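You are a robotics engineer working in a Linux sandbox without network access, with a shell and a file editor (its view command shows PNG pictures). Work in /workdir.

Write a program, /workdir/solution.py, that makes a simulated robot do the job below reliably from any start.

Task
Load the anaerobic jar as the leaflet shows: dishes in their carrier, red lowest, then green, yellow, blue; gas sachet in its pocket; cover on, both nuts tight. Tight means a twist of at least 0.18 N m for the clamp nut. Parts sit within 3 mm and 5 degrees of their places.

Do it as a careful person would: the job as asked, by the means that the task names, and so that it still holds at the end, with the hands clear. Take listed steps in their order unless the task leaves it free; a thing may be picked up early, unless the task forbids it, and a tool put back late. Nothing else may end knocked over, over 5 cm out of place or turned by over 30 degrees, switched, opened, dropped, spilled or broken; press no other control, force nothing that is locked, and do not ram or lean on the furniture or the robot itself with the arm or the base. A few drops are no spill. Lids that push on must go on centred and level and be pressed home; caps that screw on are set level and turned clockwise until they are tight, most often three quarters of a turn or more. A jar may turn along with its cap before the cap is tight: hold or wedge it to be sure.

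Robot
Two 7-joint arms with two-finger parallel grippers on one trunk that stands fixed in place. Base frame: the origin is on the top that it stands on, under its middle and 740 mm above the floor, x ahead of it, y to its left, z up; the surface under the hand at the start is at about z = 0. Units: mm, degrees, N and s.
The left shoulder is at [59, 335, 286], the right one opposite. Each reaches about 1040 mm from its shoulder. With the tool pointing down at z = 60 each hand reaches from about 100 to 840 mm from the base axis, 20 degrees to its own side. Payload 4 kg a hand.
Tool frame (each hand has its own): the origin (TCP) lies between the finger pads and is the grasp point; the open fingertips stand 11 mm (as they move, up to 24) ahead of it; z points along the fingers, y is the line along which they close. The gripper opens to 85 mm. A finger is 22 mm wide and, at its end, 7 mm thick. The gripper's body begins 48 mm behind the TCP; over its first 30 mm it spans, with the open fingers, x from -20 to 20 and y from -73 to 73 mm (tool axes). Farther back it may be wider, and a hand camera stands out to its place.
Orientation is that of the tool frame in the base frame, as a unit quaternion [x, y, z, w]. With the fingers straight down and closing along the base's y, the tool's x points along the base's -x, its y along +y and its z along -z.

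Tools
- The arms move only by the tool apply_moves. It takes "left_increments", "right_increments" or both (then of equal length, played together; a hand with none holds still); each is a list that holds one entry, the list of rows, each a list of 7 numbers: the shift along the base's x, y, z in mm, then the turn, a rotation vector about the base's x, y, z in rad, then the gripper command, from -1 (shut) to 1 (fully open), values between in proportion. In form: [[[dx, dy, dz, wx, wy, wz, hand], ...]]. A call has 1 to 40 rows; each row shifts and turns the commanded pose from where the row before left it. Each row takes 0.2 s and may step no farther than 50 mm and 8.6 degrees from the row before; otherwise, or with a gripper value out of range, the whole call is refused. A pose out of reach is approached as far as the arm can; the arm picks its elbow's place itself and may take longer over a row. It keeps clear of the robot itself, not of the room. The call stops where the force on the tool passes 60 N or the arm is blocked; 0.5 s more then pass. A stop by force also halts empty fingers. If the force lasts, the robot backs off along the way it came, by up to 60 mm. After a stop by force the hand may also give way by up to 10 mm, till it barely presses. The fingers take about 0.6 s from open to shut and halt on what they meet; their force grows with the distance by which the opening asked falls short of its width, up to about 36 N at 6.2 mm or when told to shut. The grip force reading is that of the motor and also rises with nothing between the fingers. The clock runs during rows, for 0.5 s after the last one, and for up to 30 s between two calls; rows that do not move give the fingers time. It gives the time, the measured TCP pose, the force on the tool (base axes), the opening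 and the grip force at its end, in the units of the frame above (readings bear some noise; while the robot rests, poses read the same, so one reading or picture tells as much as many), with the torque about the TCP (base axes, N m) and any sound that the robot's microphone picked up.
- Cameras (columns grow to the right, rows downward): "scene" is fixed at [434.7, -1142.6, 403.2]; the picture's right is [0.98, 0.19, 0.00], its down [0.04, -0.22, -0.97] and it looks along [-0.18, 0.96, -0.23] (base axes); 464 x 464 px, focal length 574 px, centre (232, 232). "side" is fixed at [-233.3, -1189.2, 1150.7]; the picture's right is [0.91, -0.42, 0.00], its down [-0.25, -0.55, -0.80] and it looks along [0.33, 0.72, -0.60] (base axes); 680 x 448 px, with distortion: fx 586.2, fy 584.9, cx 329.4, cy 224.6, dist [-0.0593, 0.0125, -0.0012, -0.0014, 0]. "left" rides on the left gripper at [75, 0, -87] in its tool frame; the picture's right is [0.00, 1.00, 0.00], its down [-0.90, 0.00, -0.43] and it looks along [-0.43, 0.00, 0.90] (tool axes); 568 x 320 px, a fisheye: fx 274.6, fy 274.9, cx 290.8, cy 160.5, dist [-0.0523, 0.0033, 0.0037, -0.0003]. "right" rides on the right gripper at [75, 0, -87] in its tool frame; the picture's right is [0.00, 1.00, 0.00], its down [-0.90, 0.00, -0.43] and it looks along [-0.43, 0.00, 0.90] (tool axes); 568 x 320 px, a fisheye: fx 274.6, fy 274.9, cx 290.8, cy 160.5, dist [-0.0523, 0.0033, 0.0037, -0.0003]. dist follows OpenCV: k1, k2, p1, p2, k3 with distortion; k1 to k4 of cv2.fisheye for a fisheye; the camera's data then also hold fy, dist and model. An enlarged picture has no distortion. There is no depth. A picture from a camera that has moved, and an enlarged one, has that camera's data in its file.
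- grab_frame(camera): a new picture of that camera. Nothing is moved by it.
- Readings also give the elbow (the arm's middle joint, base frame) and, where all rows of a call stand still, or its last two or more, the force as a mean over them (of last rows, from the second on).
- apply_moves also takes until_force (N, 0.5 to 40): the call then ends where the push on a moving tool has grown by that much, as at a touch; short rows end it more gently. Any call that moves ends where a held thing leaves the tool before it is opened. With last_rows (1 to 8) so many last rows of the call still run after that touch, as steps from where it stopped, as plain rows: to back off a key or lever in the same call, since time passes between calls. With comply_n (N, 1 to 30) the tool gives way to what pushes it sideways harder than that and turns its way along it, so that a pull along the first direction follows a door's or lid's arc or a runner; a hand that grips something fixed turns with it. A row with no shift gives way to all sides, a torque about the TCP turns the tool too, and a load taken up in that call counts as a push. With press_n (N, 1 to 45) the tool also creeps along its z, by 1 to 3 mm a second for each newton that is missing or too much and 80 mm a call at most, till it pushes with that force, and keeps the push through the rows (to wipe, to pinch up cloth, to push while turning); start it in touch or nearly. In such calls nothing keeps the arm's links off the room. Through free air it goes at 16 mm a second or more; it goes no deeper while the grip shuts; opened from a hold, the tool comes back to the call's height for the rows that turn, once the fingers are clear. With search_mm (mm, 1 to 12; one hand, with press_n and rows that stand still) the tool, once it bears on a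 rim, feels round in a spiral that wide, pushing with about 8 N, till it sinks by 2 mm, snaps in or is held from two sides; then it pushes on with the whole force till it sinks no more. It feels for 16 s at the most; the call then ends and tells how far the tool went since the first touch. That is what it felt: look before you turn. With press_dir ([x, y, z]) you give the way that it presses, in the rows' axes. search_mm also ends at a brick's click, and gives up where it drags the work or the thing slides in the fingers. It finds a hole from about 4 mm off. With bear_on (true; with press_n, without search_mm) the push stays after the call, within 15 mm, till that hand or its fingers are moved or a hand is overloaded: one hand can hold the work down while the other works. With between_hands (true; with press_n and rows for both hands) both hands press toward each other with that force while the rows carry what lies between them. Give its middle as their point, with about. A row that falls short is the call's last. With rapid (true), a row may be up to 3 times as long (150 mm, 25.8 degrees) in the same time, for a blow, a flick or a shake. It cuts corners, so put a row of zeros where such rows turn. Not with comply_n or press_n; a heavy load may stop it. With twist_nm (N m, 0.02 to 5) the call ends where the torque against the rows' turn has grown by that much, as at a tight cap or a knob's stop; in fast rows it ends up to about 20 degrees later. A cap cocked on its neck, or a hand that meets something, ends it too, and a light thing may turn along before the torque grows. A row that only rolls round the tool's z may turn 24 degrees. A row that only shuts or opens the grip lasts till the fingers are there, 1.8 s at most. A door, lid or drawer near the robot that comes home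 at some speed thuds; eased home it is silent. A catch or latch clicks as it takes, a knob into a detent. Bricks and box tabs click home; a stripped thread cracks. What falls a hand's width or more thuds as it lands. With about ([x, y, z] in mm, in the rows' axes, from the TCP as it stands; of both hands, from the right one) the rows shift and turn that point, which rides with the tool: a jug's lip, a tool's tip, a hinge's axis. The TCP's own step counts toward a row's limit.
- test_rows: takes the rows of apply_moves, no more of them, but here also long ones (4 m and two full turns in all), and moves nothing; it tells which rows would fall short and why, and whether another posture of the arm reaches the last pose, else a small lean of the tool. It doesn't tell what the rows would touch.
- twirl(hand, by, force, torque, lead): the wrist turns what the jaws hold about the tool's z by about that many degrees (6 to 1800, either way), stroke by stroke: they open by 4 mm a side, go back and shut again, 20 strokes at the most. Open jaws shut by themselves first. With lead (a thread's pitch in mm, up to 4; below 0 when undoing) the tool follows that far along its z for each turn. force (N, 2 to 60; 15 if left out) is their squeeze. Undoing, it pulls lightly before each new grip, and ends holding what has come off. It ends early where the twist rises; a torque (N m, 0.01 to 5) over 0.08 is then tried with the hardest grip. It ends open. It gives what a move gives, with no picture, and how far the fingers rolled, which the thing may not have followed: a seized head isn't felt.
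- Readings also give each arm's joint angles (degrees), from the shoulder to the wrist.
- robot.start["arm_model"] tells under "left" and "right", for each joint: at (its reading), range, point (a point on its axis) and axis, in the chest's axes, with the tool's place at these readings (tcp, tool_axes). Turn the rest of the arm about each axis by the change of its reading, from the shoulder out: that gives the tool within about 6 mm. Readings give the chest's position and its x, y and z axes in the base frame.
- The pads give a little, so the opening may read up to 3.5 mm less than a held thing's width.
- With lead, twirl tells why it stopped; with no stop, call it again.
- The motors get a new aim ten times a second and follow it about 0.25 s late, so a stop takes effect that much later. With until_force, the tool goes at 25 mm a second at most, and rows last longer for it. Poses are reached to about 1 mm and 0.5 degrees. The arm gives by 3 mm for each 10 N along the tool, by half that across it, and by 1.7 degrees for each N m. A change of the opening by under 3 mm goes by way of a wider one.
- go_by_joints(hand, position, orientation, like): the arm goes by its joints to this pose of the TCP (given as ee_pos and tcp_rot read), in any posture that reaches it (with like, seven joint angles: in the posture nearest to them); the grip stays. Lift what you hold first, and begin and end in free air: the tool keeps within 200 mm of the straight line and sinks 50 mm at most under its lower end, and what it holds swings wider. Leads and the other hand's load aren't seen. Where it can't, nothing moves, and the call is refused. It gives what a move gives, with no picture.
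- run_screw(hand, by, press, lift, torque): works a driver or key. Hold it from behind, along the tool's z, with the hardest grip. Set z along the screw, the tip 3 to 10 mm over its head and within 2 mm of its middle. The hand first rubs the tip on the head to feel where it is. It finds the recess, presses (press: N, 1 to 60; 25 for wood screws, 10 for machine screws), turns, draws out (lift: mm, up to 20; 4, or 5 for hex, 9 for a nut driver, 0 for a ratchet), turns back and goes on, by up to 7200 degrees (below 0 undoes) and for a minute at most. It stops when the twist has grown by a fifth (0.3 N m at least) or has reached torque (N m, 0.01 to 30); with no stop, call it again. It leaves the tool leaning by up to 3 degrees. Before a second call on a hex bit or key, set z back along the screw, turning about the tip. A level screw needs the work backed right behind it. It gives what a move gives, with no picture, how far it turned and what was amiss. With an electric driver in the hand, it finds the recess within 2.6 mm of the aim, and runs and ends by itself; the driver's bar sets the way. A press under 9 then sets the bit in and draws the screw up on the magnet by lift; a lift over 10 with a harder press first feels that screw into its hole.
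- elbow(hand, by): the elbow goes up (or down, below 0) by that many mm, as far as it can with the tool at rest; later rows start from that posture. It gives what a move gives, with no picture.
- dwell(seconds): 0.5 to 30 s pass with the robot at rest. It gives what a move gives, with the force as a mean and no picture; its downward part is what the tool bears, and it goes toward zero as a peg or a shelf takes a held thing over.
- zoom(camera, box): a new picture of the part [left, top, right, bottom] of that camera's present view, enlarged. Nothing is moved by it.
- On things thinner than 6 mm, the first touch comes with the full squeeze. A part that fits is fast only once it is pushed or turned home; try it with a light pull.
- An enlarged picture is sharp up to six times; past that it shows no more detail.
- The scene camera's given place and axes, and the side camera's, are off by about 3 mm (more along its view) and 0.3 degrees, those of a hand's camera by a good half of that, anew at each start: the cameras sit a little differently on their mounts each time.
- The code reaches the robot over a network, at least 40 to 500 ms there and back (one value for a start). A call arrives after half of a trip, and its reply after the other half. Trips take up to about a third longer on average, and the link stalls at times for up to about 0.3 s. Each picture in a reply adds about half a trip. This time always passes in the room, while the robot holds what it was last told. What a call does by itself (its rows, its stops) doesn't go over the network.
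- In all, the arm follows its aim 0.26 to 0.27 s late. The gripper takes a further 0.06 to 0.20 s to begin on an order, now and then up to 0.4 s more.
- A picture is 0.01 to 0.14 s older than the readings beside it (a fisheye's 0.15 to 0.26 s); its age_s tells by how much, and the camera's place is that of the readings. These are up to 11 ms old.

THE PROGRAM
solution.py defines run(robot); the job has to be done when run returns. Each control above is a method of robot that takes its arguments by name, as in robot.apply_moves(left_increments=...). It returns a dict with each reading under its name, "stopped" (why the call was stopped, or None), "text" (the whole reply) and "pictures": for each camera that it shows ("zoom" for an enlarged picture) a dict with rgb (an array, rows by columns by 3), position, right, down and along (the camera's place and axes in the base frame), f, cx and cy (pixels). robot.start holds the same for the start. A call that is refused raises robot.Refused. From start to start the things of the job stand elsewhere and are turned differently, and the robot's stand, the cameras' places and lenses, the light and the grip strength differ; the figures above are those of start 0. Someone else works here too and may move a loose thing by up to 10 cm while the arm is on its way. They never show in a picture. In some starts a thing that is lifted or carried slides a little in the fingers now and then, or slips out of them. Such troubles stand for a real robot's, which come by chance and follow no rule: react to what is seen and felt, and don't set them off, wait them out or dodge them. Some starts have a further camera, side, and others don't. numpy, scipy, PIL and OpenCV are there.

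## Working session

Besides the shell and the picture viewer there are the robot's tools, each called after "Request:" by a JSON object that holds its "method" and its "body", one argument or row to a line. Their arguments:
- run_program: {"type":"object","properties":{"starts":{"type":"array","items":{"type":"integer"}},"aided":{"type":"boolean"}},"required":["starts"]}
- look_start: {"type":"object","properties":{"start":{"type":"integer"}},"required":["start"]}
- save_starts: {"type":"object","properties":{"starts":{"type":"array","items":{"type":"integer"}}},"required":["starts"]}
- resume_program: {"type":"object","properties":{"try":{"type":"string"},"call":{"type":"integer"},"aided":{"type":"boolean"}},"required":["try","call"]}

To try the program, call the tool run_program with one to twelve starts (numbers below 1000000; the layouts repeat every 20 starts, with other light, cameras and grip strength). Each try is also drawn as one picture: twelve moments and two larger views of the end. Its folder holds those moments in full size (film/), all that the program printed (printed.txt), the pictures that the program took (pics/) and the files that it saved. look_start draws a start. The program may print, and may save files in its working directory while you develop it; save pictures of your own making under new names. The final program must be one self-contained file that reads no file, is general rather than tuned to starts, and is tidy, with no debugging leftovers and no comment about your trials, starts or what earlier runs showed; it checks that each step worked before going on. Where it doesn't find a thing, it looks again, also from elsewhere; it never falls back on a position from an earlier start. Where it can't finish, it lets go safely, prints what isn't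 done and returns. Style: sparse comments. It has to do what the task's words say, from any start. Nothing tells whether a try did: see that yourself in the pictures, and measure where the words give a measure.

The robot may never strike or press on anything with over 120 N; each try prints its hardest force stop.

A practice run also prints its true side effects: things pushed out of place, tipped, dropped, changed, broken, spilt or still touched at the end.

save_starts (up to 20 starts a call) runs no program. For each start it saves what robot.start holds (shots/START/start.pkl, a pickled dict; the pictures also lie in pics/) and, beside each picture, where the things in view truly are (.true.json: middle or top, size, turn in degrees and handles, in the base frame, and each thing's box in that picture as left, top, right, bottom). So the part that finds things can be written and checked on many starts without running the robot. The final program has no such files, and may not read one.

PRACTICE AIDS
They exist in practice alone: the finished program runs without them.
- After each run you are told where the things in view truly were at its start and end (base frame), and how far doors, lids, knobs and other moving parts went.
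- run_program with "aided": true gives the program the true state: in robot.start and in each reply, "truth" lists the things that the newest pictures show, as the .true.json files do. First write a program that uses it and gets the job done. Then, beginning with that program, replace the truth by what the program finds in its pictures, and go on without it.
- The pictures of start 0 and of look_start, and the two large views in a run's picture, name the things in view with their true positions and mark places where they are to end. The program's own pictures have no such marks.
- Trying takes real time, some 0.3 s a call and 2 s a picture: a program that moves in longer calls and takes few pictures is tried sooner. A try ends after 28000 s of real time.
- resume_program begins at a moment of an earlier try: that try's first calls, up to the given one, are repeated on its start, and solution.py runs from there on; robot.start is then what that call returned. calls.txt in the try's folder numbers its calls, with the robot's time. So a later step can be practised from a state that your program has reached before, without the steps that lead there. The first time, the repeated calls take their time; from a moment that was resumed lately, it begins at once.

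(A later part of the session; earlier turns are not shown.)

```bash
cd /workdir; cat dev/parts/10_base.py dev/parts/20_view.py
```

```text
"""Loads the anaerobic jar: dishes into the carrier, carrier and sachet into the jar, cover, nuts.

Units are mm, degrees and N. Poses are 4 x 4 matrices; a part's origin is the middle of its foot.
"""
import contextlib
import copy
import functools
import itertools

import cv2
import numpy as np
from scipy import ndimage
from scipy.spatial import cKDTree
from scipy.spatial.transform import Rotation


class Trouble(Exception):
    """A step did not work and may be tried again."""


class Cramped(Trouble):
    """No pose of the hands is left for a step."""


def place(x=0.0, y=0.0, z=0.0, yaw=0.0):
    c, s = np.cos(np.radians(yaw)), np.sin(np.radians(yaw))
    return np.array([[c, -s, 0, x], [s, c, 0, y], [0, 0, 1, z], [0, 0, 0, 1.0]])


def turn(vector):
    pose = np.eye(4)
    pose[:3, :3] = Rotation.from_rotvec(vector, degrees=True).as_matrix()
    return pose


def tool(x, y, z, yaw, pitch=0.0):
    """Fingers down, camera looking along yaw; a positive pitch swings the fingers to the camera's side."""
    return place(x, y, z, yaw) @ turn([0, 180 + pitch, 0])


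def raised(pose, by):
    return place(z=by) @ pose


def at_height(pose, z):
    return raised(pose, z - pose[2, 3])


def carry(pose, points):
    return np.asarray(points, float) @ pose[:3, :3].T + pose[:3, 3]


def inverse(pose):
    return np.linalg.inv(pose)


def yaw_of(pose):
    return np.degrees(np.arctan2(-pose[0, 1], pose[1, 1]))


def tilt_of(pose):  #dev
    return np.degrees(np.arccos(np.clip(pose[2, 2], -1, 1)))  #dev


def is_steep(pose):
    """Whether a pose of the tool leans by more than 30 degrees."""
    return pose[2, 2] > -np.cos(np.radians(30))


def wrap(angle, period=360.0):
    return (angle + period / 2) % period - period / 2


def turn_between(a, b):
    return Rotation.from_matrix(b[:3, :3] @ a[:3, :3].T).as_rotvec(degrees=True)


def apart(a, b):
    return float(np.linalg.norm(a[:2, 3] - b[:2, 3]))


def unit(v):
    return v / (np.linalg.norm(v, axis=-1, keepdims=True) + 1e-12)


def ramp(value, low, high):
    return np.clip((value - low) / (high - low), 0.0, 1.0)


def note(*words):  #dev
    link = getattr(note, "link", None)  #dev
    text = " ".join(str(np.round(np.r_[w[:3, 3], yaw_of(w), min(tilt_of(w), 180 - tilt_of(w))], 2).tolist()) if getattr(w, "shape", 0) == (4, 4)  #dev
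                    else str(np.round(w, 2).tolist()) if isinstance(w, (np.ndarray, float)) else str(w) for w in words)  #dev
    print(f"[{getattr(link, 'count', 0)} {link.state['time']:.0f}s]" if link else "", text)  #dev
# ---------------------------------------------------------------- pictures and edge fitting

CAMERA_AT = np.array([75.0, 0.0, -87.0])
ANY, LIGHTER, DARKER = np.zeros(3), np.ones(3) / 3, -np.ones(3) / 3
REDDER = np.array([0.7, -0.4, -0.3])


def tip_ahead(opening):
    """How far the fingertips stand ahead of the TCP."""
    return np.sqrt(57.5 ** 2 - (opening / 2 - 5.7) ** 2) - 33.0


def hand_boxes(opening):
    """The hand as boxes (low corner, high corner) in the tool frame, the fingers' six first."""
    half, tip = opening / 2, tip_ahead(opening)
    finger = [((-11, half, tip - 38), (11, half + 7, tip)),
              ((-11, half + 7, tip - 42), (11, half + 14, tip - 8)),
              ((-20, min(half, 15), -85), (20, half + 31, tip - 38))]
    mirrored = [((low[0], -high[1], low[2]), (high[0], -low[1], high[2])) for low, high in finger]
    return [*finger, *mirrored,
            ((-20, -70, -90), (20, 70, -62)), ((66, -17, -114), (102, 17, -78)), ((38, -10, -126), (70, 10, -100)),
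            ((-54, -18, -118), (-22, 18, -79)), ((-38, -38, -140), (38, 38, -97)), ((30, -46, -163), (80, 46, -138)),
            ((-45, -45, -350), (45, 45, -140))]


def box_points(low, high, spacing):
    axes = [np.linspace(a, b, int(np.ceil((b - a) / spacing)) + 1) for a, b in zip(low, high)]
    return np.stack(np.meshgrid(*axes, indexing="ij"), -1).reshape(-1, 3)


def shift(change):
    """The small motion (x, y, z, and a rotation vector) as a pose."""
    pose = turn(change[3:])
    pose[:3, 3] = change[:3]
    return pose


class View:
    """A picture from a hand's camera; mount is that camera's offset from its given place."""

    def __init__(self, picture, mount, tool_pose, opening):
        self.rgb = np.asarray(picture["rgb"], np.float32)
        self.mount, self.tool = mount, tool_pose
        self.given = place(*picture["position"])
        self.given[:3, :3] = np.column_stack([picture[k] for k in ("right", "down", "along")])
        self.focal = np.array([picture["f"], picture.get("fy", picture["f"])])
        self.centre = np.array([picture["cx"], picture["cy"]])
        self.fisheye = np.array(picture["dist"]) if picture.get("model") == "fisheye" else None
        self.clear = np.ones(self.rgb.shape[:2], np.uint8)
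        if self.fisheye is not None:
            self.clear[:] = 0
            cv2.circle(self.clear, (self.rgb.shape[1] // 2, self.rgb.shape[0] // 2), self.rgb.shape[1] // 2 - 8, 1, -1)
        for low, high in hand_boxes(opening)[:6]:
            self.hide(carry(tool_pose, box_points(np.subtract(low, 1.5), np.add(high, 1.5), 12)))

    @property
    def camera(self):
        return self.given @ shift(self.mount)

    def hide(self, points):
        pixels = np.clip(self.project(points), -5000, 5000).astype(np.int32)
        cv2.fillConvexPoly(self.clear, cv2.convexHull(pixels), 0)

    def project(self, points, mount=None):
        camera = self.camera if mount is None else self.given @ shift(mount)
        local = (points - camera[:3, 3]) @ camera[:3, :3]
        if self.fisheye is None:
            scale = 1 / np.maximum(local[..., 2], 1.0)
        else:
            off = np.hypot(local[..., 0], local[..., 1]) + 1e-9
            angle = np.arctan2(off, local[..., 2])
            scale = angle * np.polyval([*self.fisheye[::-1], 1], np.minimum(angle, 1.5) ** 2) / off
        return self.centre + self.focal * local[..., :2] * scale[..., None]

    def sample(self, pixels, image=None):
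        image = self.rgb if image is None else image
        flat = pixels.reshape(-1, 2).astype(np.float32)
        padded = np.zeros((-(-len(flat) // 1024) * 1024, 2), np.float32)
        padded[:len(flat)] = flat
        values = cv2.remap(image, padded.reshape(-1, 1024, 2), None, cv2.INTER_LINEAR)
        return values.reshape(len(padded), -1)[:len(flat)].reshape(pixels.shape[:-1] + image.shape[2:])

    def sees(self, pixels):
        return self.sample(pixels, self.clear) > 0


def arc(radius, z, centre=(0, 0), start=0.0, end=360.0, spacing=3.0):
    """Edge points as rows of position, outward normal and tangent."""
    count = max(4, int(radius * np.radians(end - start) / spacing))
    angle = np.radians(start + (np.arange(count) + 0.5) * (end - start) / count)
    c, s, zero = np.cos(angle), np.sin(angle), np.zeros(count)
    return np.column_stack([centre[0] + radius * c, centre[1] + radius * s, zero + z, c, s, zero, -s, c, zero])


def line(start, end, normal, spacing=2.0):
    start, end = np.array(start, float), np.array(end, float)
    count = max(2, int(np.linalg.norm(end - start) / spacing))
    points = start + (np.arange(count)[:, None] + 0.5) / count * (end - start)
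    return np.column_stack([points, np.tile([*unit(np.array(normal, float)), *unit(end - start)], (count, 1))])


def rectangle(x0, x1, y0, y1, z, inset=1.0, spacing=2.0):
    return np.vstack([line((x0 + inset, y0, z), (x1 - inset, y0, z), (0, -1, 0), spacing),
                      line((x0 + inset, y1, z), (x1 - inset, y1, z), (0, 1, 0), spacing),
                      line((x0, y0 + inset, z), (x0, y1 - inset, z), (-1, 0, 0), spacing),
                      line((x1, y0 + inset, z), (x1, y1 - inset, z), (1, 0, 0), spacing)])


def facing(edges, eye):
    return np.sum((eye - edges[:, :3]) * edges[:, 3:6], axis=1) > 0


def far_side(edges, eye):
    return edges[~facing(edges, eye)]


def near_side(edges, eye):
    return edges[facing(edges, eye)]


def outline(top, foot_z, eye):
    """The ends of an upright prism's silhouette, given its top edge."""
    near, top, foot = facing(top, eye), top.copy(), top.copy()
    top[:, 5], foot[:, 5], foot[:, 2] = 1, -1, foot_z
    return np.vstack([top[near != (eye[2] > top[0, 2])], foot[near != (eye[2] < foot_z)]])


def flanks(centre, radius, low, high, eye, spacing=3.0):
    """The two silhouette lines of an upright cylinder."""
    way = eye[:2] - centre
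    half = np.arccos(min(1.0, radius / (np.linalg.norm(way) + 1e-9)))
    lines = []
    for angle in np.arctan2(way[1], way[0]) + np.array([half, -half]):
        normal = np.array([np.cos(angle), np.sin(angle)])
        foot = centre + radius * normal
        lines.append(line((*foot, low), (*foot, high), (*normal, 0), spacing))
    return np.vstack(lines)


def half_turned(edges):
    return np.vstack([edges, edges * np.tile([-1, -1, 1], 3)])


def marked(*groups):
    """Joins (edges, colour step going outward) pairs into one table."""
    return np.vstack([np.column_stack([edges, np.tile(step, (len(edges), 1))]) for edges, step in groups])


def drawn(view, shape, pose):
    """The shape's edges that the view can show: table, pixels, pixel normals and pixels per mm."""
    edges = shape(carry(inverse(pose), view.camera[:3, 3]))
    pixels, outer, ahead = (view.project(carry(pose, edges[:, :3] + step))
                            for step in (0, 0.2 * edges[:, 3:6], 0.2 * edges[:, 6:9]))
    normals = unit((ahead - pixels)[:, ::-1] * [1, -1])
    normals *= np.sign(np.sum(normals * (outer - pixels), axis=1))[:, None]
    scale = view.focal[0] / np.linalg.norm(carry(pose, edges[:, :3]) - view.camera[:3, 3], axis=1)
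    keep = view.sees(pixels + 3 * normals) & view.sees(pixels - 3 * normals)
    return edges[keep], pixels[keep], normals[keep], scale[keep]


def contrast(inner, outer, expected):
    """The colour step across an edge against the local brightness, counted only the expected way."""
    step = (outer - inner) / ((inner + outer).mean(-1, keepdims=True) / 2 + 25)
    return np.where(expected.any(-1), np.sum(step * expected, -1), np.linalg.norm(step, axis=-1) / np.sqrt(3))


def trace(view, shape, pose, within):
    """Looks across each edge, within so many mm, for where the picture has it."""
    edges, pixels, normals, scale = drawn(view, shape, pose)
    if len(edges) < 8:
        raise Trouble("too little of the part is in view")
    span = np.maximum(within * scale, 2.0)
    along = np.linspace(-1, 1, 41)
    probes = pixels[:, None] + (span[:, None] * along)[..., None] * normals[:, None]
    gap = np.maximum(1.0, span / 16)[:, None, None] * normals[:, None]
    image = cv2.GaussianBlur(view.rgb, (0, 0), 0.8)
    inner, outer = view.sample(probes - gap, image), view.sample(probes + gap, image)
    level = (inner + outer).mean((1, 2), keepdims=True) / 2 + 25
    step, expected = (outer - inner) / level, edges[:, None, 9:]
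    response = np.where(expected.any(-1), np.sum(step * expected, -1), np.linalg.norm(step, axis=-1) / np.sqrt(3))
    peaks = response * (response >= ndimage.maximum_filter1d(response, 3, axis=1))
    best = 1 + np.argmax((np.sqrt(np.maximum(peaks, 0)) * (1 - 0.6 * along ** 2))[:, 1:-1], axis=1)
    before, here, after = (response[np.arange(len(best)), best + k] for k in (-1, 0, 1))
    fine = np.clip((before - after) / (2 * np.minimum(before - 2 * here + after, -1e-9)), -0.5, 0.5)
    found = pixels + ((along[best] + fine / 20) * span)[:, None] * normals
    return edges[:, :3], found, normals / scale[:, None], ramp(here, 0.012, 0.06) * (here >= np.maximum(before, after))


FLAT, LEVEL, FREE = (0, 1, 5), (0, 1, 2, 5), (0, 1, 2, 3, 4, 5)
COARSE, FINE = (3.0, 1.5, 0.8, 0.6), (0.8, 0.5, 0.4)


def fit(views, shape, pose, free=FLAT, ranges=COARSE, mounts=False, stiffness=0.02):
    """Moves the pose (and the camera's mount, if asked) onto the pictures' edges.

    Returns the pose and the share of the shape's edges that were found in their place.
    """
    free = list(free)
    for within in ranges:
        traces = [trace(view, shape, pose, within) for view in views]

        def moved(values):
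            change = np.zeros(6)
            change[free] = values[:len(free)]
            return pose @ shift(change)

        def misses(values):
            mount, trial = values[len(free):] if mounts else None, moved(values)
            return np.concatenate([np.sum((view.project(carry(trial, points), mount) - found) * normals, axis=1)
                                   for view, (points, found, normals, _) in zip(views, traces)])

        strength = np.concatenate([entry[3] for entry in traces])
        values = np.r_[np.zeros(len(free)), views[0].mount if mounts else []]
        prior = np.r_[np.full(len(free), stiffness), [0.3, 0.3, 0.3, 3, 3, 3] if mounts else []]
        slopes = np.column_stack([(misses(values + 0.01 * step) - misses(values)) / 0.01 for step in np.eye(len(values))])
        for width in within * np.array([1.0, 0.5, 0.3, 0.25, 0.25]):
            miss = misses(values)
            weighted = slopes.T * (strength / (1 + (miss / width) ** 2) ** 2)
            values = values - np.linalg.solve(weighted @ slopes + np.diag(prior ** 2), weighted @ miss + prior ** 2 * values)
        share = float(np.mean(strength * (np.abs(misses(values)) < 0.45)))
        pose = moved(values)
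        if mounts:
            views[0].mount[:] = values[len(free):]
    return pose, share


def search(view, shape, pose, radius, yaws, step):
    """The best few places for the shape within a radius of the pose, the best first."""
    offsets = box_points((-radius, -radius, 0), (radius, radius, 0), step)
    offsets = offsets[np.linalg.norm(offsets, axis=1) <= radius + 0.1]
    per_mm = view.focal[0] / np.linalg.norm(pose[:3, 3] - view.camera[:3, 3])
    image = cv2.GaussianBlur(view.rgb, (0, 0), max(0.7, 0.3 * step * per_mm))
    found = []
    for yaw in yaws:
        trial = pose @ place(yaw=yaw)
        edges, _, normals, scale = drawn(view, shape, trial)
        if len(edges) < 8:
            continue
        some = slice(None, None, len(edges) // 160 + 1)
        edges, gap = edges[some], (normals * np.maximum(0.6 * step * scale, 1.0)[:, None])[some]
        pixels = view.project(carry(trial, edges[:, :3]) + offsets[:, None])
        response = contrast(view.sample(pixels - gap, image), view.sample(pixels + gap, image), edges[:, 9:])
        scores = np.mean(np.tanh(response / 0.12) * view.sees(pixels - gap) * view.sees(pixels + gap), axis=1)
        found += [(scores[k], place(*offsets[k]) @ trial) for k in np.argsort(-scores)[:12]]
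    best = []
    for _, trial in sorted(found, key=lambda entry: -entry[0]):
        if all(apart(trial, other) > 1.6 * step or abs(wrap(yaw_of(trial) - yaw_of(other))) > 12 for other in best):
            best.append(trial)
    return best[:3]
```

```bash
cd /workdir; cat dev/parts/30_parts.py dev/parts/40_arm.py
```

```text
# ---------------------------------------------------------------- the parts

STUD_X, STUD_TOP, RIM, SEAT_Y, POCKET_Y, JAR_FLOOR = 83.0, 138.0, 118.0, -14.2, 39.0, 8.0
DISH_RADIUS, DISH_HEIGHT, TRAY, SACHET_FOOT, COVER_PLATE = 28.5, 15.0, 3.0, 5.0, 9.0
YELLOWER = np.array([0.5, 0.0, -0.5])
TINTS = {"red": (0.7, -0.35, -0.35), "green": (-0.6, 0.7, -0.1), "yellow": (0.4, 0.3, -0.7), "blue": (-0.65, -0.05, 0.7)}


def jar_edges(eye):
    studs = np.vstack([flanks(np.array([x, 0.0]), 3.0, 122, STUD_TOP - 1.5, eye) for x in (STUD_X, -STUD_X)])
    lug = np.vstack([line((74, 12, 115.5), (92, 12, 115.5), (0, 1, 0)), line((74, -12, 115.5), (92, -12, 115.5), (0, -1, 0)),
                     line((94, -10, 115.5), (94, 10, 115.5), (1, 0, 0))])
    return marked((arc(64.9, RIM, spacing=5), REDDER), (arc(67.8, RIM, spacing=5), -REDDER),
                  (outline(half_turned(lug), 110, eye), LIGHTER), (studs, ANY),
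                  (far_side(arc(39.4, 13.5, (0, SEAT_Y)), eye), DARKER),
                  (far_side(rectangle(-25, 25, 30.5, 47.6, 60), eye), DARKER))


def cover_edges(eye, ears=(STUD_X, -STUD_X)):
    groups = [(half_turned(arc(72, COVER_PLATE, start=16, end=164, spacing=4)), ANY),
              (far_side(arc(13.9, 34, spacing=2.5), eye), LIGHTER),
              (near_side(half_turned(arc(6.7, 11.5, (0, 52), spacing=1.5)), eye), -YELLOWER)]
    for x in ears:
        heading = 0 if x > 0 else 180
        groups += [(arc(11.8, COVER_PLATE, (x, 0), heading - 75, heading + 75, 1.5), ANY),
                   (near_side(arc(3.8, COVER_PLATE, (x, 0), spacing=1), eye), LIGHTER)]
    return marked(*groups)


def carrier_edges(eye):
    rods = np.vstack([flanks(np.array([x, -18.0]), 1.95, 10, 62, eye) for x in (26, -26)])
    return marked((arc(33.9, 2.5, start=110, end=430), ANY), (rods, ANY),
                  (outline(rectangle(-10.6, 10.6, 29.7, 40.6, 99, 2, 1), 79.5, eye), LIGHTER))


def dish_edges(tint, labelled, eye):
    band, rise = arc(28.45, 12.05, spacing=2.5), unit(eye)[2]
    groups = [(outline(band, 3.2, eye), -tint)]
    if rise > 0.3:
        groups.append((near_side(band, eye)[::2], ANY))
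    if rise < -0.3:
        groups.append((arc(26.6, 0.8, spacing=1.5), -tint))
    if labelled:
        groups.append((rectangle(-15, 15, -16.5, -5.5, 15.4, 1, 1.3), -tint))
    return marked(*groups)


def sachet_edges(eye, lowest=0.0):
    face = 3.3 * np.sign(eye[1])
    bands = [line((-16, face, z), (16, face, z), (0, 0, way)) for z, way in ((88.7, 1), (80, -1), (15.2, 1), (6.55, -1))
             if z > lowest and abs(eye[1]) > 15]
    sides = [flanks(np.array(corner), 2.0, max(lowest, 4), 90, eye)
             for corner in itertools.product((17.9, -17.9), (1.05, -1.05))]
    sides = [side[(side[:, 3:5] * corner >= 0).all(1)] for side, corner in zip(sides, itertools.product((1, -1), (1, -1)))]
    ends = outline(rectangle(-19.5, 19.5, -3.55, 3.55, 94.7, 2, 1), 1.2, eye)
    return marked((ends[ends[:, 2] > lowest], ANY), (np.vstack(sides), ANY), *[(band, -YELLOWER) for band in bands])


def nut_edges(eye):
    angles = np.radians(np.arange(25) * 15)
    corners = np.column_stack([np.cos(angles), np.sin(angles)]) * np.where(np.arange(25) % 2, 12.55, 13.65)[:, None]
    star = np.vstack([line((*a, 16.3), (*b, 16.3), (b[1] - a[1], a[0] - b[0], 0), 1.2) for a, b in zip(corners, corners[1:])])
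    groups, rise = [(outline(star, 6.1, eye), -REDDER)], unit(eye - [0, 0, 8])[2]
    if rise > 0.45:
        groups.append((arc(3.37, 16.8, spacing=0.7), LIGHTER))
    if abs(rise) < 0.7:
        groups.append((flanks(np.zeros(2), 13.4, 7, 15.5, eye, 0.8), -REDDER))
    if rise < 0.3:
        boss = arc(7.7, 0.1, spacing=1.2)
        groups += [(boss, ANY), (arc(4.3, 0, spacing=0.9), LIGHTER)] if rise < -0.3 else [(near_side(boss, eye), ANY)]
    return marked(*groups)


def stud_edges(eye):
    sides = [flanks(np.zeros(2), 2.97, 1, 8.5, eye, 1.0)] if np.hypot(*eye[:2]) > 12 else []
    return marked((np.vstack([*sides, arc(1.96, 10.5, spacing=0.6), far_side(arc(2.97, 9, spacing=0.6), eye)]), ANY))


def moved_edges(shape, offset, eye):
    edges = shape(carry(inverse(offset), eye))
    edges[:, :9] = (edges[:, :9].reshape(-1, 3, 3) @ offset[:3, :3].T).reshape(-1, 9)
    edges[:, :3] += offset[:3, 3]
    return edges


def past_stack(edges, top, eye):
    """The edges that a stack of dishes of this height does not hide."""
    points = edges[:, :3]
    shares = np.clip((top - points[:, 2:]) / (eye[2] - points[:, 2:]), 0, 1) * np.linspace(0.1, 1, 8)
    rays = points[:, None, :2] + shares[..., None] * (eye - points)[:, None, :2]
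    return edges[(np.linalg.norm(rays, axis=2) > DISH_RADIUS + 0.5).all(1)]


def drum(radius, top, centre=(0, 0), inner=0.0):
    """Points on the side and the top of an upright cylinder or tube."""
    side = [arc(radius, z, centre, spacing=7)[:, :3] for z in np.arange(top, 0, -12)]
    return np.vstack(side + [arc(r, top, centre, spacing=7)[:, :3] for r in np.arange(inner, radius, 10)])


def block(half_x, y0, y1, z0, z1):
    return box_points((-half_x, y0, z0), (half_x, y1, z1), 8)


class Grip:
    """The tool's pose on a part, from the point where the fingertips come to lie."""

    def __init__(self, tips, yaw, pitch, width, cost=0.0):
        x, y, z = tips
        lift = 11 * abs(np.sin(np.radians(pitch))) if z < 10 else 0.0
        self.pose = tool(x, y, z + lift, yaw, pitch) @ place(z=-tip_ahead(width))
        self.width, self.pitch, self.cost = width, pitch, cost + abs(pitch) / 150

    def moved(self, by):
        grip = copy.copy(self)
        grip.pose = by @ self.pose
        return grip


class Kind:
    """A sort of part.

    edges: what close pictures show of it; solid: points on its surface; period: the turn after which it
    looks the same; signs: rings (shade, z, inner and outer radius, bad and good share) that wide pictures show.
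    """

    lie = np.eye(4)

    def __init__(self, edges, solid, period, signs=(), grips=()):
        self.edges, self.solid, self.period, self.signs, self.grips = edges, np.vstack(solid), period, signs, grips
        self.radius, self.height = np.linalg.norm(self.solid[:, :2], axis=1).max(), self.solid[:, 2].max()


class Fallen(Kind):
    """A sort of part that has tumbled to the pose lie; a quarter turn about y leaves it as the kind righted.

    For that turn the fingers reach to tips_x and down to tips_z.
    """

    def __init__(self, upright, lie, righted, period, signs, width, tips_x, tips_z=1.5):
        grips = [Grip((0, 0, tips_z), yaw, pitch, width) for yaw in (0, 180) for pitch in PITCHES]
        super().__init__(functools.partial(moved_edges, upright.edges, lie), [carry(lie, upright.solid)], period, signs, grips)
        self.lie, self.righted, self.quarter = lie, righted, lie @ inverse(righted.lie)
        self.tipping = [Grip((tips_x + 11 * np.cos(np.radians(pitch)), 0, tips_z), yaw, pitch, width, -0.3)
                        for yaw, pitch in ((0, 55), (180, -35))]


def round_grips(yaws, z, width, cost=0.0):
    """Grips on a round part; the more the fingers lean, the farther they reach past its middle."""
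    return [Grip(carry(place(yaw=yaw), (-pitch / 6, 0, z)), yaw, pitch, width, cost) for yaw in yaws for pitch in (*PITCHES, 42, -42)]


PITCHES = (0, 14, -14, 28, -28)
STUDS = [(STUD_X, 0), (-STUD_X, 0)]
JAR = Kind(jar_edges, [drum(72, RIM, inner=58), *[drum(13, 116, at) for at in STUDS],
                       *[drum(3, STUD_TOP, at) for at in STUDS]], 360,
           [("red", RIM, 64, 69, 0.05, 0.5), ("red", RIM, 50, 58, 0.25, 0), ("plain", JAR_FLOOR, 0, 55, 0, 0.5)])
CARRIER = Kind(carrier_edges, [drum(34, TRAY), drum(1.8, 65, (26, -17.8)), drum(1.8, 65, (-26, -17.8)),
                               block(6, 29.5, 32.5, 0, 80), block(10.5, 29.7, 40.4, 80, 100)], 360,
               [("plain", TRAY, 0, 32, 0.3, 1), ("dark", TRAY, 0, 30, 0.9, 0.2), ("bench", 0, 39, 47, 0.2, 0.9),
                ("dark", 92, 29, 41, -0.02, 0.06)],
               [Grip((0, 35, 82), yaw, pitch, 11) for yaw in (0, 180) for pitch in PITCHES]
               + [Grip((0, 35, 82), yaw, pitch, 21, 0.45) for yaw in (90, -90) for pitch in PITCHES])
DISH_GRIPS = [Grip((0, 6, 4), yaw, 0, 57) for yaw in (90, -90)] + round_grips(range(0, 360, 30), 4, 57, 0.05)
SACHET = Kind(sachet_edges, [block(20, -4, 4, 0, 95)], 180,
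              [("bench", 70, 0, 6, 0.7, 0.1), ("bench", 25, 0, 6, 0.7, 0.1), ("bench", 0, 26, 40, 0.3, 0.8)],
              [Grip((0, -6, 83), yaw, pitch, 40) for yaw in (90, -90) for pitch in PITCHES])
FLAT_SACHET = Fallen(SACHET, place(-47.5, 0, 3.8) @ turn([0, 90, 0]) @ place(yaw=90), SACHET, 360,
                     [("bench", 8, 0, 18, 0.5, 0.05), ("bench", 8, 28, 44, 0.95, 0.65), ("bench", 8, 53, 62, 0.6, 0.95)], 40, 12)
SACHET_TITLE = box_points((19, -12, 8), (27, 12, 8), 1)
STAND = Kind(None, [block(35, -25, 25, 0, 4), block(26, -10, 10, 4, 30)], 180,
             [("dark", 4, 0, 28, 0.1, 0.7), ("bench", 0, 48, 58, 0.2, 0.9)])
COVER = Kind(cover_edges, [drum(72, COVER_PLATE), drum(14, 36), drum(7, 21, (0, 52)), drum(7, 21, (0, -52)),
                           *[drum(12, COVER_PLATE, at) for at in STUDS]], 180,
             [("plain", COVER_PLATE, 20, 68, 0.4, 1), ("dark", 30, 0, 12, 0, 0.7), ("bench", COVER_PLATE, 80, 90, 0, 0.9)],
             [Grip((0, 0, 14), side + off, pitch, 28, abs(off) / 300) for side in (90, -90) for off in (0, 25, -25)
              for pitch in PITCHES[:3]])
STUD = Kind(stud_edges, [drum(3, 11)], 360)
NUT = Kind(nut_edges, [drum(13, 17)], 30, [("red", 15, 0, 12, 0.1, 0.9), ("bench", 15, 19, 28, 0.1, 0.8)],
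           round_grips(range(15, 360, 30), 6, 25))
NUT_ON_SIDE = Fallen(NUT, place(-8.4, 0, 12.6) @ turn([0, 90, 0]) @ place(yaw=15), NUT, 360, NUT.signs, 25, -6.9)
NUT_ON_HEAD = Fallen(NUT, place(z=16.5) @ turn([0, 180, 0]) @ place(yaw=15), NUT_ON_SIDE, 30, NUT.signs, 25, -11.5)
NUT_SEAT, NUT_GRIP, NUT_OPENING, LAST_STROKE = RIM + COVER_PLATE, NUT.grips[0].pose[2, 3], 36.0, 80.0


def dish_kinds(colour):
    """A dish upright, on its edge and on its head."""
    signs = [(colour, 13, 0, 27, 0.03, 0.9), ("bench", 13, 36, 44, 0.1, 0.9)]
    upright, plain = (Kind(functools.partial(dish_edges, np.array(TINTS[colour]), labelled),
                           [drum(DISH_RADIUS, DISH_HEIGHT)], 360, signs, DISH_GRIPS) for labelled in (True, False))
    on_edge = Fallen(plain, place(-DISH_HEIGHT / 2, 0, DISH_RADIUS) @ turn([0, 90, 0]), upright, 360, signs, 57, -6, 22)
    return upright, on_edge, Fallen(plain, place(z=DISH_HEIGHT) @ turn([0, 180, 0]), on_edge, 30, signs, 57, -14)


class Part:
    """A thing of the job; it rides with its holder, which is another part, an arm or None for the bench."""

    def __init__(self, name, *kinds):
        self.name, self.kinds, self.kind, self.holder, self.offset = name, kinds, kinds[0], None, None
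        self.grip, self.lost, self.seated, self.handled, self.failures = None, True, False, False, 0

    @property
    def guises(self):
        """The ways that it may lie."""
        return self.kinds if self.lost and self.handled else [self.kind]

    @property
    def pose(self):
        return self.offset if self.holder is None else self.holder.pose @ self.offset

    def seen_at(self, pose):
        self.offset = pose if self.holder is None else inverse(self.holder.pose) @ pose

    def pass_to(self, holder):
        pose, self.holder = self.pose, holder
        self.seen_at(pose)

    def rides_on(self, other):
        return self is other or self.holder is other or (isinstance(self.holder, Part) and self.holder.rides_on(other))

    def root(self):
        return self.holder.root() if isinstance(self.holder, Part) else self

    def twins(self, pose):
        return [pose @ place(yaw=yaw) for yaw in range(0, 360, self.kind.period)]


class Berth:
    """Where a part belongs: its seats in the receiver, and how far above them its guides begin."""

    def __init__(self, part, receiver, seats, grips, mouth, push):
        self.part, self.receiver, self.seats, self.grips, self.mouth, self.push = part, receiver, seats, grips, mouth, push

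    def miss(self):
        """The part's pose against the nearest seat."""
        return min((inverse(seat) @ self.part.offset for seat in self.seats), key=lambda pose: np.linalg.norm(pose[:3, 3]))

    def is_met(self):
        miss = self.miss()
        note("seated", self.part.name, miss)  #dev
        return bool(np.linalg.norm(miss[:2, 3]) < 2.8 and abs(wrap(yaw_of(miss), self.part.kind.period)) < 4.5)


# ---------------------------------------------------------------- arms

FULL_OPENING, STRIDE, SPIN = 85.0, 45.0, 8.4


class Arm:
    def __init__(self, link, side):
        self.link, self.side = link, side
        self.outward = 1 if side == "left" else -1
        model = link.reply["arm_model"][side]
        joints = np.array(model["point"]) + link.reply["chest position"]
        self.shoulder = np.array([*joints[0, :2], joints[1, 2]])
        self.upper = np.linalg.norm(joints[3] - self.shoulder)
        self.fore = np.linalg.norm(joints[5] - joints[3])
        self.hand = np.linalg.norm(np.subtract(model["tcp"], model["point"][5]))
        self.mount = np.zeros(6)
        self.grip = 1.0
        self.first_view = View(link.reply["pictures"][side], self.mount, self.pose, self.opening)
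        self.rest = tool(280, 400 * self.outward, 400, 90 * self.outward)
        self.calibrated = False

    def reading(self, name):
        return np.array(self.link.state[f"{self.side}_{name}"], float)

    @property
    def pose(self):
        pose = place(*self.reading("ee_pos"))
        pose[:3, :3] = Rotation.from_quat(self.reading("tcp_rot")).as_matrix()
        return pose

    @property
    def opening(self):
        return float(self.reading("width"))

    @property
    def twist(self):
        """The torque against a clockwise turn."""
        return float(self.reading("wrist_torque")[2])

    def posture(self, pose):
        """With the elbow up: the elbow and wrist points; the angles of shoulder, elbow, wrist and roll."""
        axis = pose[:3, 2]
        wrist = pose[:3, 3] - self.hand * axis
        dx, dy, dz = wrist - self.shoulder
        out = np.hypot(dx, dy) + 1e-9
        cosine = (out ** 2 + dz ** 2 - self.upper ** 2 - self.fore ** 2) / (2 * self.upper * self.fore)
        bend = np.arccos(np.clip(cosine, -1, 1))
        lean = np.arctan2(out, dz) - np.arctan2(self.fore * np.sin(bend), self.upper + self.fore * np.cos(bend))
        elbow = self.shoulder + self.upper * np.array([np.sin(lean) * dx / out, np.sin(lean) * dy / out, np.cos(lean)])
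        fore = unit(wrist - elbow)
        across = np.array([-dy, dx, 0.0]) / out
        hinge = np.cross(fore, axis)
        hinge = hinge * np.sign(hinge @ across) + 0.05 * across
        roll = np.arctan2(hinge @ pose[:3, 0], -hinge @ pose[:3, 1])
        flex = np.arccos(np.clip(fore @ axis, -1, 1))
        return elbow, wrist, *np.degrees([lean, bend, flex, roll])

    def skeleton(self, pose):
        """Points along the middle of the arm and the hand, and out to the camera."""
        elbow, wrist = self.posture(pose)[:2]
        palm, camera = carry(pose, [(0, 0, -70), (60, 0, -110)])
        return np.vstack([np.linspace(a, b, 8) for a, b in ((camera, palm), (palm, wrist), (wrist, elbow))])

    def roll(self, pose):
        return self.posture(pose)[-1]

    def leeway(self, pose):
        """From 0 (too near to the other hand at rest) to 1."""
        points = carry(pose, [(0, 0, -100), (0, 0, -self.hand)])[:, :2]
        return ramp(np.linalg.norm(points - self.rest[:2, 3] * [1, -1], axis=1).min(), 195, 250)

    def reach(self, pose):
        """From 0 (out of reach) to 1 (all joints well inside their ranges)."""
        _, wrist, _, bend, flex, roll = self.posture(pose)
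        out = wrist[:2] - self.shoulder[:2]
        bearing = np.degrees(np.arctan2(out[1], out[0])) * self.outward
        return float(min(ramp(bend, 143.5, 137), ramp(bend, 18, 40), ramp(flex, 114, 102), ramp(abs(roll), 170, 115),
                         ramp(np.linalg.norm(out), 150, 220), ramp(bearing, -125, -105), ramp(bearing, 75, 50), self.leeway(pose)))

    def poise(self, pose):
        """For a steep pose, from 0 (the wrist would flip, or the elbow swing out towards the room) to 1."""
        elbow, wrist = self.posture(pose)[:2]
        across = unit(np.cross([0, 0, 1], wrist - self.shoulder))
        inward = np.cross(unit(wrist - elbow), pose[:3, 2]) @ across
        return min(ramp(inward, 0.2, 0.5), ramp(pose[:3, 2] @ across * self.outward, -0.3, 0.0))

    def drawn_in(self, pose):
        """The pose brought in towards the shoulder, clear of the far side of the bench."""
        out = pose[:2, 3] - self.shoulder[:2]
        return place(*(-unit(out) * max(0.0, np.linalg.norm(out) - 420))) @ pose

    def sweep(self, start, end):
        """Poses from start to end round the arm's base, the wrist rolling the way that it can."""
        ends = []
        for pose in (start, end):
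            x, y = pose[:2, 3] - self.shoulder[:2]
            lean = Rotation.from_matrix((inverse(tool(0, 0, 0, yaw_of(pose))) @ pose)[:3, :3]).as_rotvec(degrees=True)
            bearing = np.degrees(np.arctan2(y, x))
            roll = self.roll(pose)
            roll += wrap(yaw_of(pose) - bearing + 180 - roll)
            ends.append(np.array([np.hypot(x, y), bearing, pose[2, 3], roll + bearing - 180, *lean]))
        change = ends[1] - ends[0]
        length = np.linalg.norm([change[0], np.radians(change[1]) * max(ends[0][0], ends[1][0]), change[2]])
        count = int(max(length / STRIDE, np.linalg.norm(change[3:]) / SPIN) * 1.05) + 1
        poses = []
        for out, bearing, z, yaw, *lean in np.linspace(*ends, count + 1):
            x, y = self.shoulder[:2] + out * np.array([np.cos(np.radians(bearing)), np.sin(np.radians(bearing))])
            poses.append(tool(x, y, z, yaw) @ turn(lean))
        return poses

    def rows(self, poses, step, spin):
        """Rows through the poses, slowing down at the ends and at corners."""
        poses = [self.pose, *poses]
        legs = [np.r_[b[:3, 3] - a[:3, 3], turn_between(a, b)] for a, b in zip(poses, poses[1:])]
        legs = [leg for leg in legs if np.abs(leg).max() > 0.02] or [np.zeros(6)]
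        rows = []
        for before, leg, after in zip([None, *legs], legs, [*legs[1:], None]):
            size = max(np.linalg.norm(leg[:3]) / step, np.linalg.norm(leg[3:]) / spin)
            shares = np.ones(max(1, int(np.ceil(size))))
            if np.linalg.norm(leg[:3]) > 12 < step:
                if before is None or unit(before[:3]) @ unit(leg[:3]) < 0.7:
                    shares = np.r_[0.4, shares]
                if after is None or unit(after[:3]) @ unit(leg[:3]) < 0.7:
                    shares = np.r_[shares, 0.5, 0.2]
            rows += [np.r_[leg[:3], np.radians(leg[3:])] * share for share in shares / shares.sum()]
        return [[*map(float, row), self.grip] for row in rows]

    def still(self, count):
        return [[0.0] * 6 + [self.grip]] * count

    def play(self, rows, **options):
        for first in range(0, len(rows), 40):
            reply = self.link.call("apply_moves", **{f"{self.side}_increments": [rows[first:first + 40]]}, **options)
            if reply["stopped"]:
                return reply["stopped"]
        return None

    def follow(self, poses, step=STRIDE, pause=0, **options):
        """Goes through the poses; returns why it stopped short, if it did."""
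        return self.play(self.rows(poses, step, SPIN) + self.still(pause), **options)

    def can_follow(self, poses):
        rows = self.rows(poses[::-(len(poses) // 20 + 1)][::-1], 1e4, 1e4)
        return "every row is in reach" in self.link.call("test_rows", **{f"{self.side}_increments": [rows]})

    def settle(self, pose, within=0.5, tries=4):
        for _ in range(tries):
            off = pose[:3, 3] - self.pose[:3, 3]
            if np.linalg.norm(off * [1, 1, 0.5]) < within and np.linalg.norm(turn_between(self.pose, pose)) < 0.3:
                return
            self.follow([pose], step=10)

    def ask_opening(self, opening):
        self.grip = float(np.clip(2 * opening / FULL_OPENING - 1, -1, 1))

    def set_opening(self, opening):
        self.ask_opening(opening)
        self.play(self.still(1))

    def spin(self, by, step, sink=0.0, **options):
        """Rolls the upright tool clockwise by so many degrees; returns why it stopped short, if it did."""
        count = max(1, int(np.ceil(abs(by) / step)))
        return self.play([[0.0, 0.0, -sink / count, 0.0, 0.0, -float(np.radians(by)) / count, self.grip]] * count, **options)

    def raise_elbow(self, slack):
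        """Brings the elbow back up if it has swung aside, where it might meet the room."""
        off = self.reading("elbow") - self.posture(self.pose)[0]
        if np.linalg.norm(off) > slack and abs(self.roll(self.pose)) < 135:
            self.link.call("elbow", hand=self.side, by=200)
            note("   elbow", self.side, off, "->", self.reading("elbow") - self.posture(self.pose)[0], "roll", self.roll(self.pose))  #dev

    def unwind(self):
        """Goes to the rest pose by the joints, into the posture with the elbow up."""
        _, _, lean, bend, flex, roll = self.posture(self.rest)
        self.link.call("go_by_joints", hand=self.side, position=self.rest[:3, 3].tolist(),
                       orientation=Rotation.from_matrix(self.rest[:3, :3]).as_quat().tolist(),
                       like=[0.0, float(lean), 0.0, float(bend), 0.0, float(flex), float(-self.outward * roll)])


class Link:
    """Passes calls to the robot and keeps its latest readings."""

    def __init__(self, robot):
        self.robot, self.reply, self.state = robot, robot.start, dict(robot.start)
        note.link = self  #dev

    def call(self, name, **arguments):
        try:
            self.reply = getattr(self.robot, name)(**arguments)
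        except self.robot.Refused as refusal:
            raise Trouble(f"{name} was refused: {refusal}") from None
        self.state.update(self.reply)
        self.count = getattr(self, "count", 0) + 1  #dev
        self.shots = getattr(self, "shots", 0) + (name in ("zoom", "grab_frame"))  #dev
        if self.reply.get("stopped"): note("   STOP", name, self.reply["stopped"][:110])  #dev
        for k in self.reply:  #dev
            if "sound" in k or "heard" in k: note("   SOUND", k, self.reply[k])  #dev
        return self.reply
```

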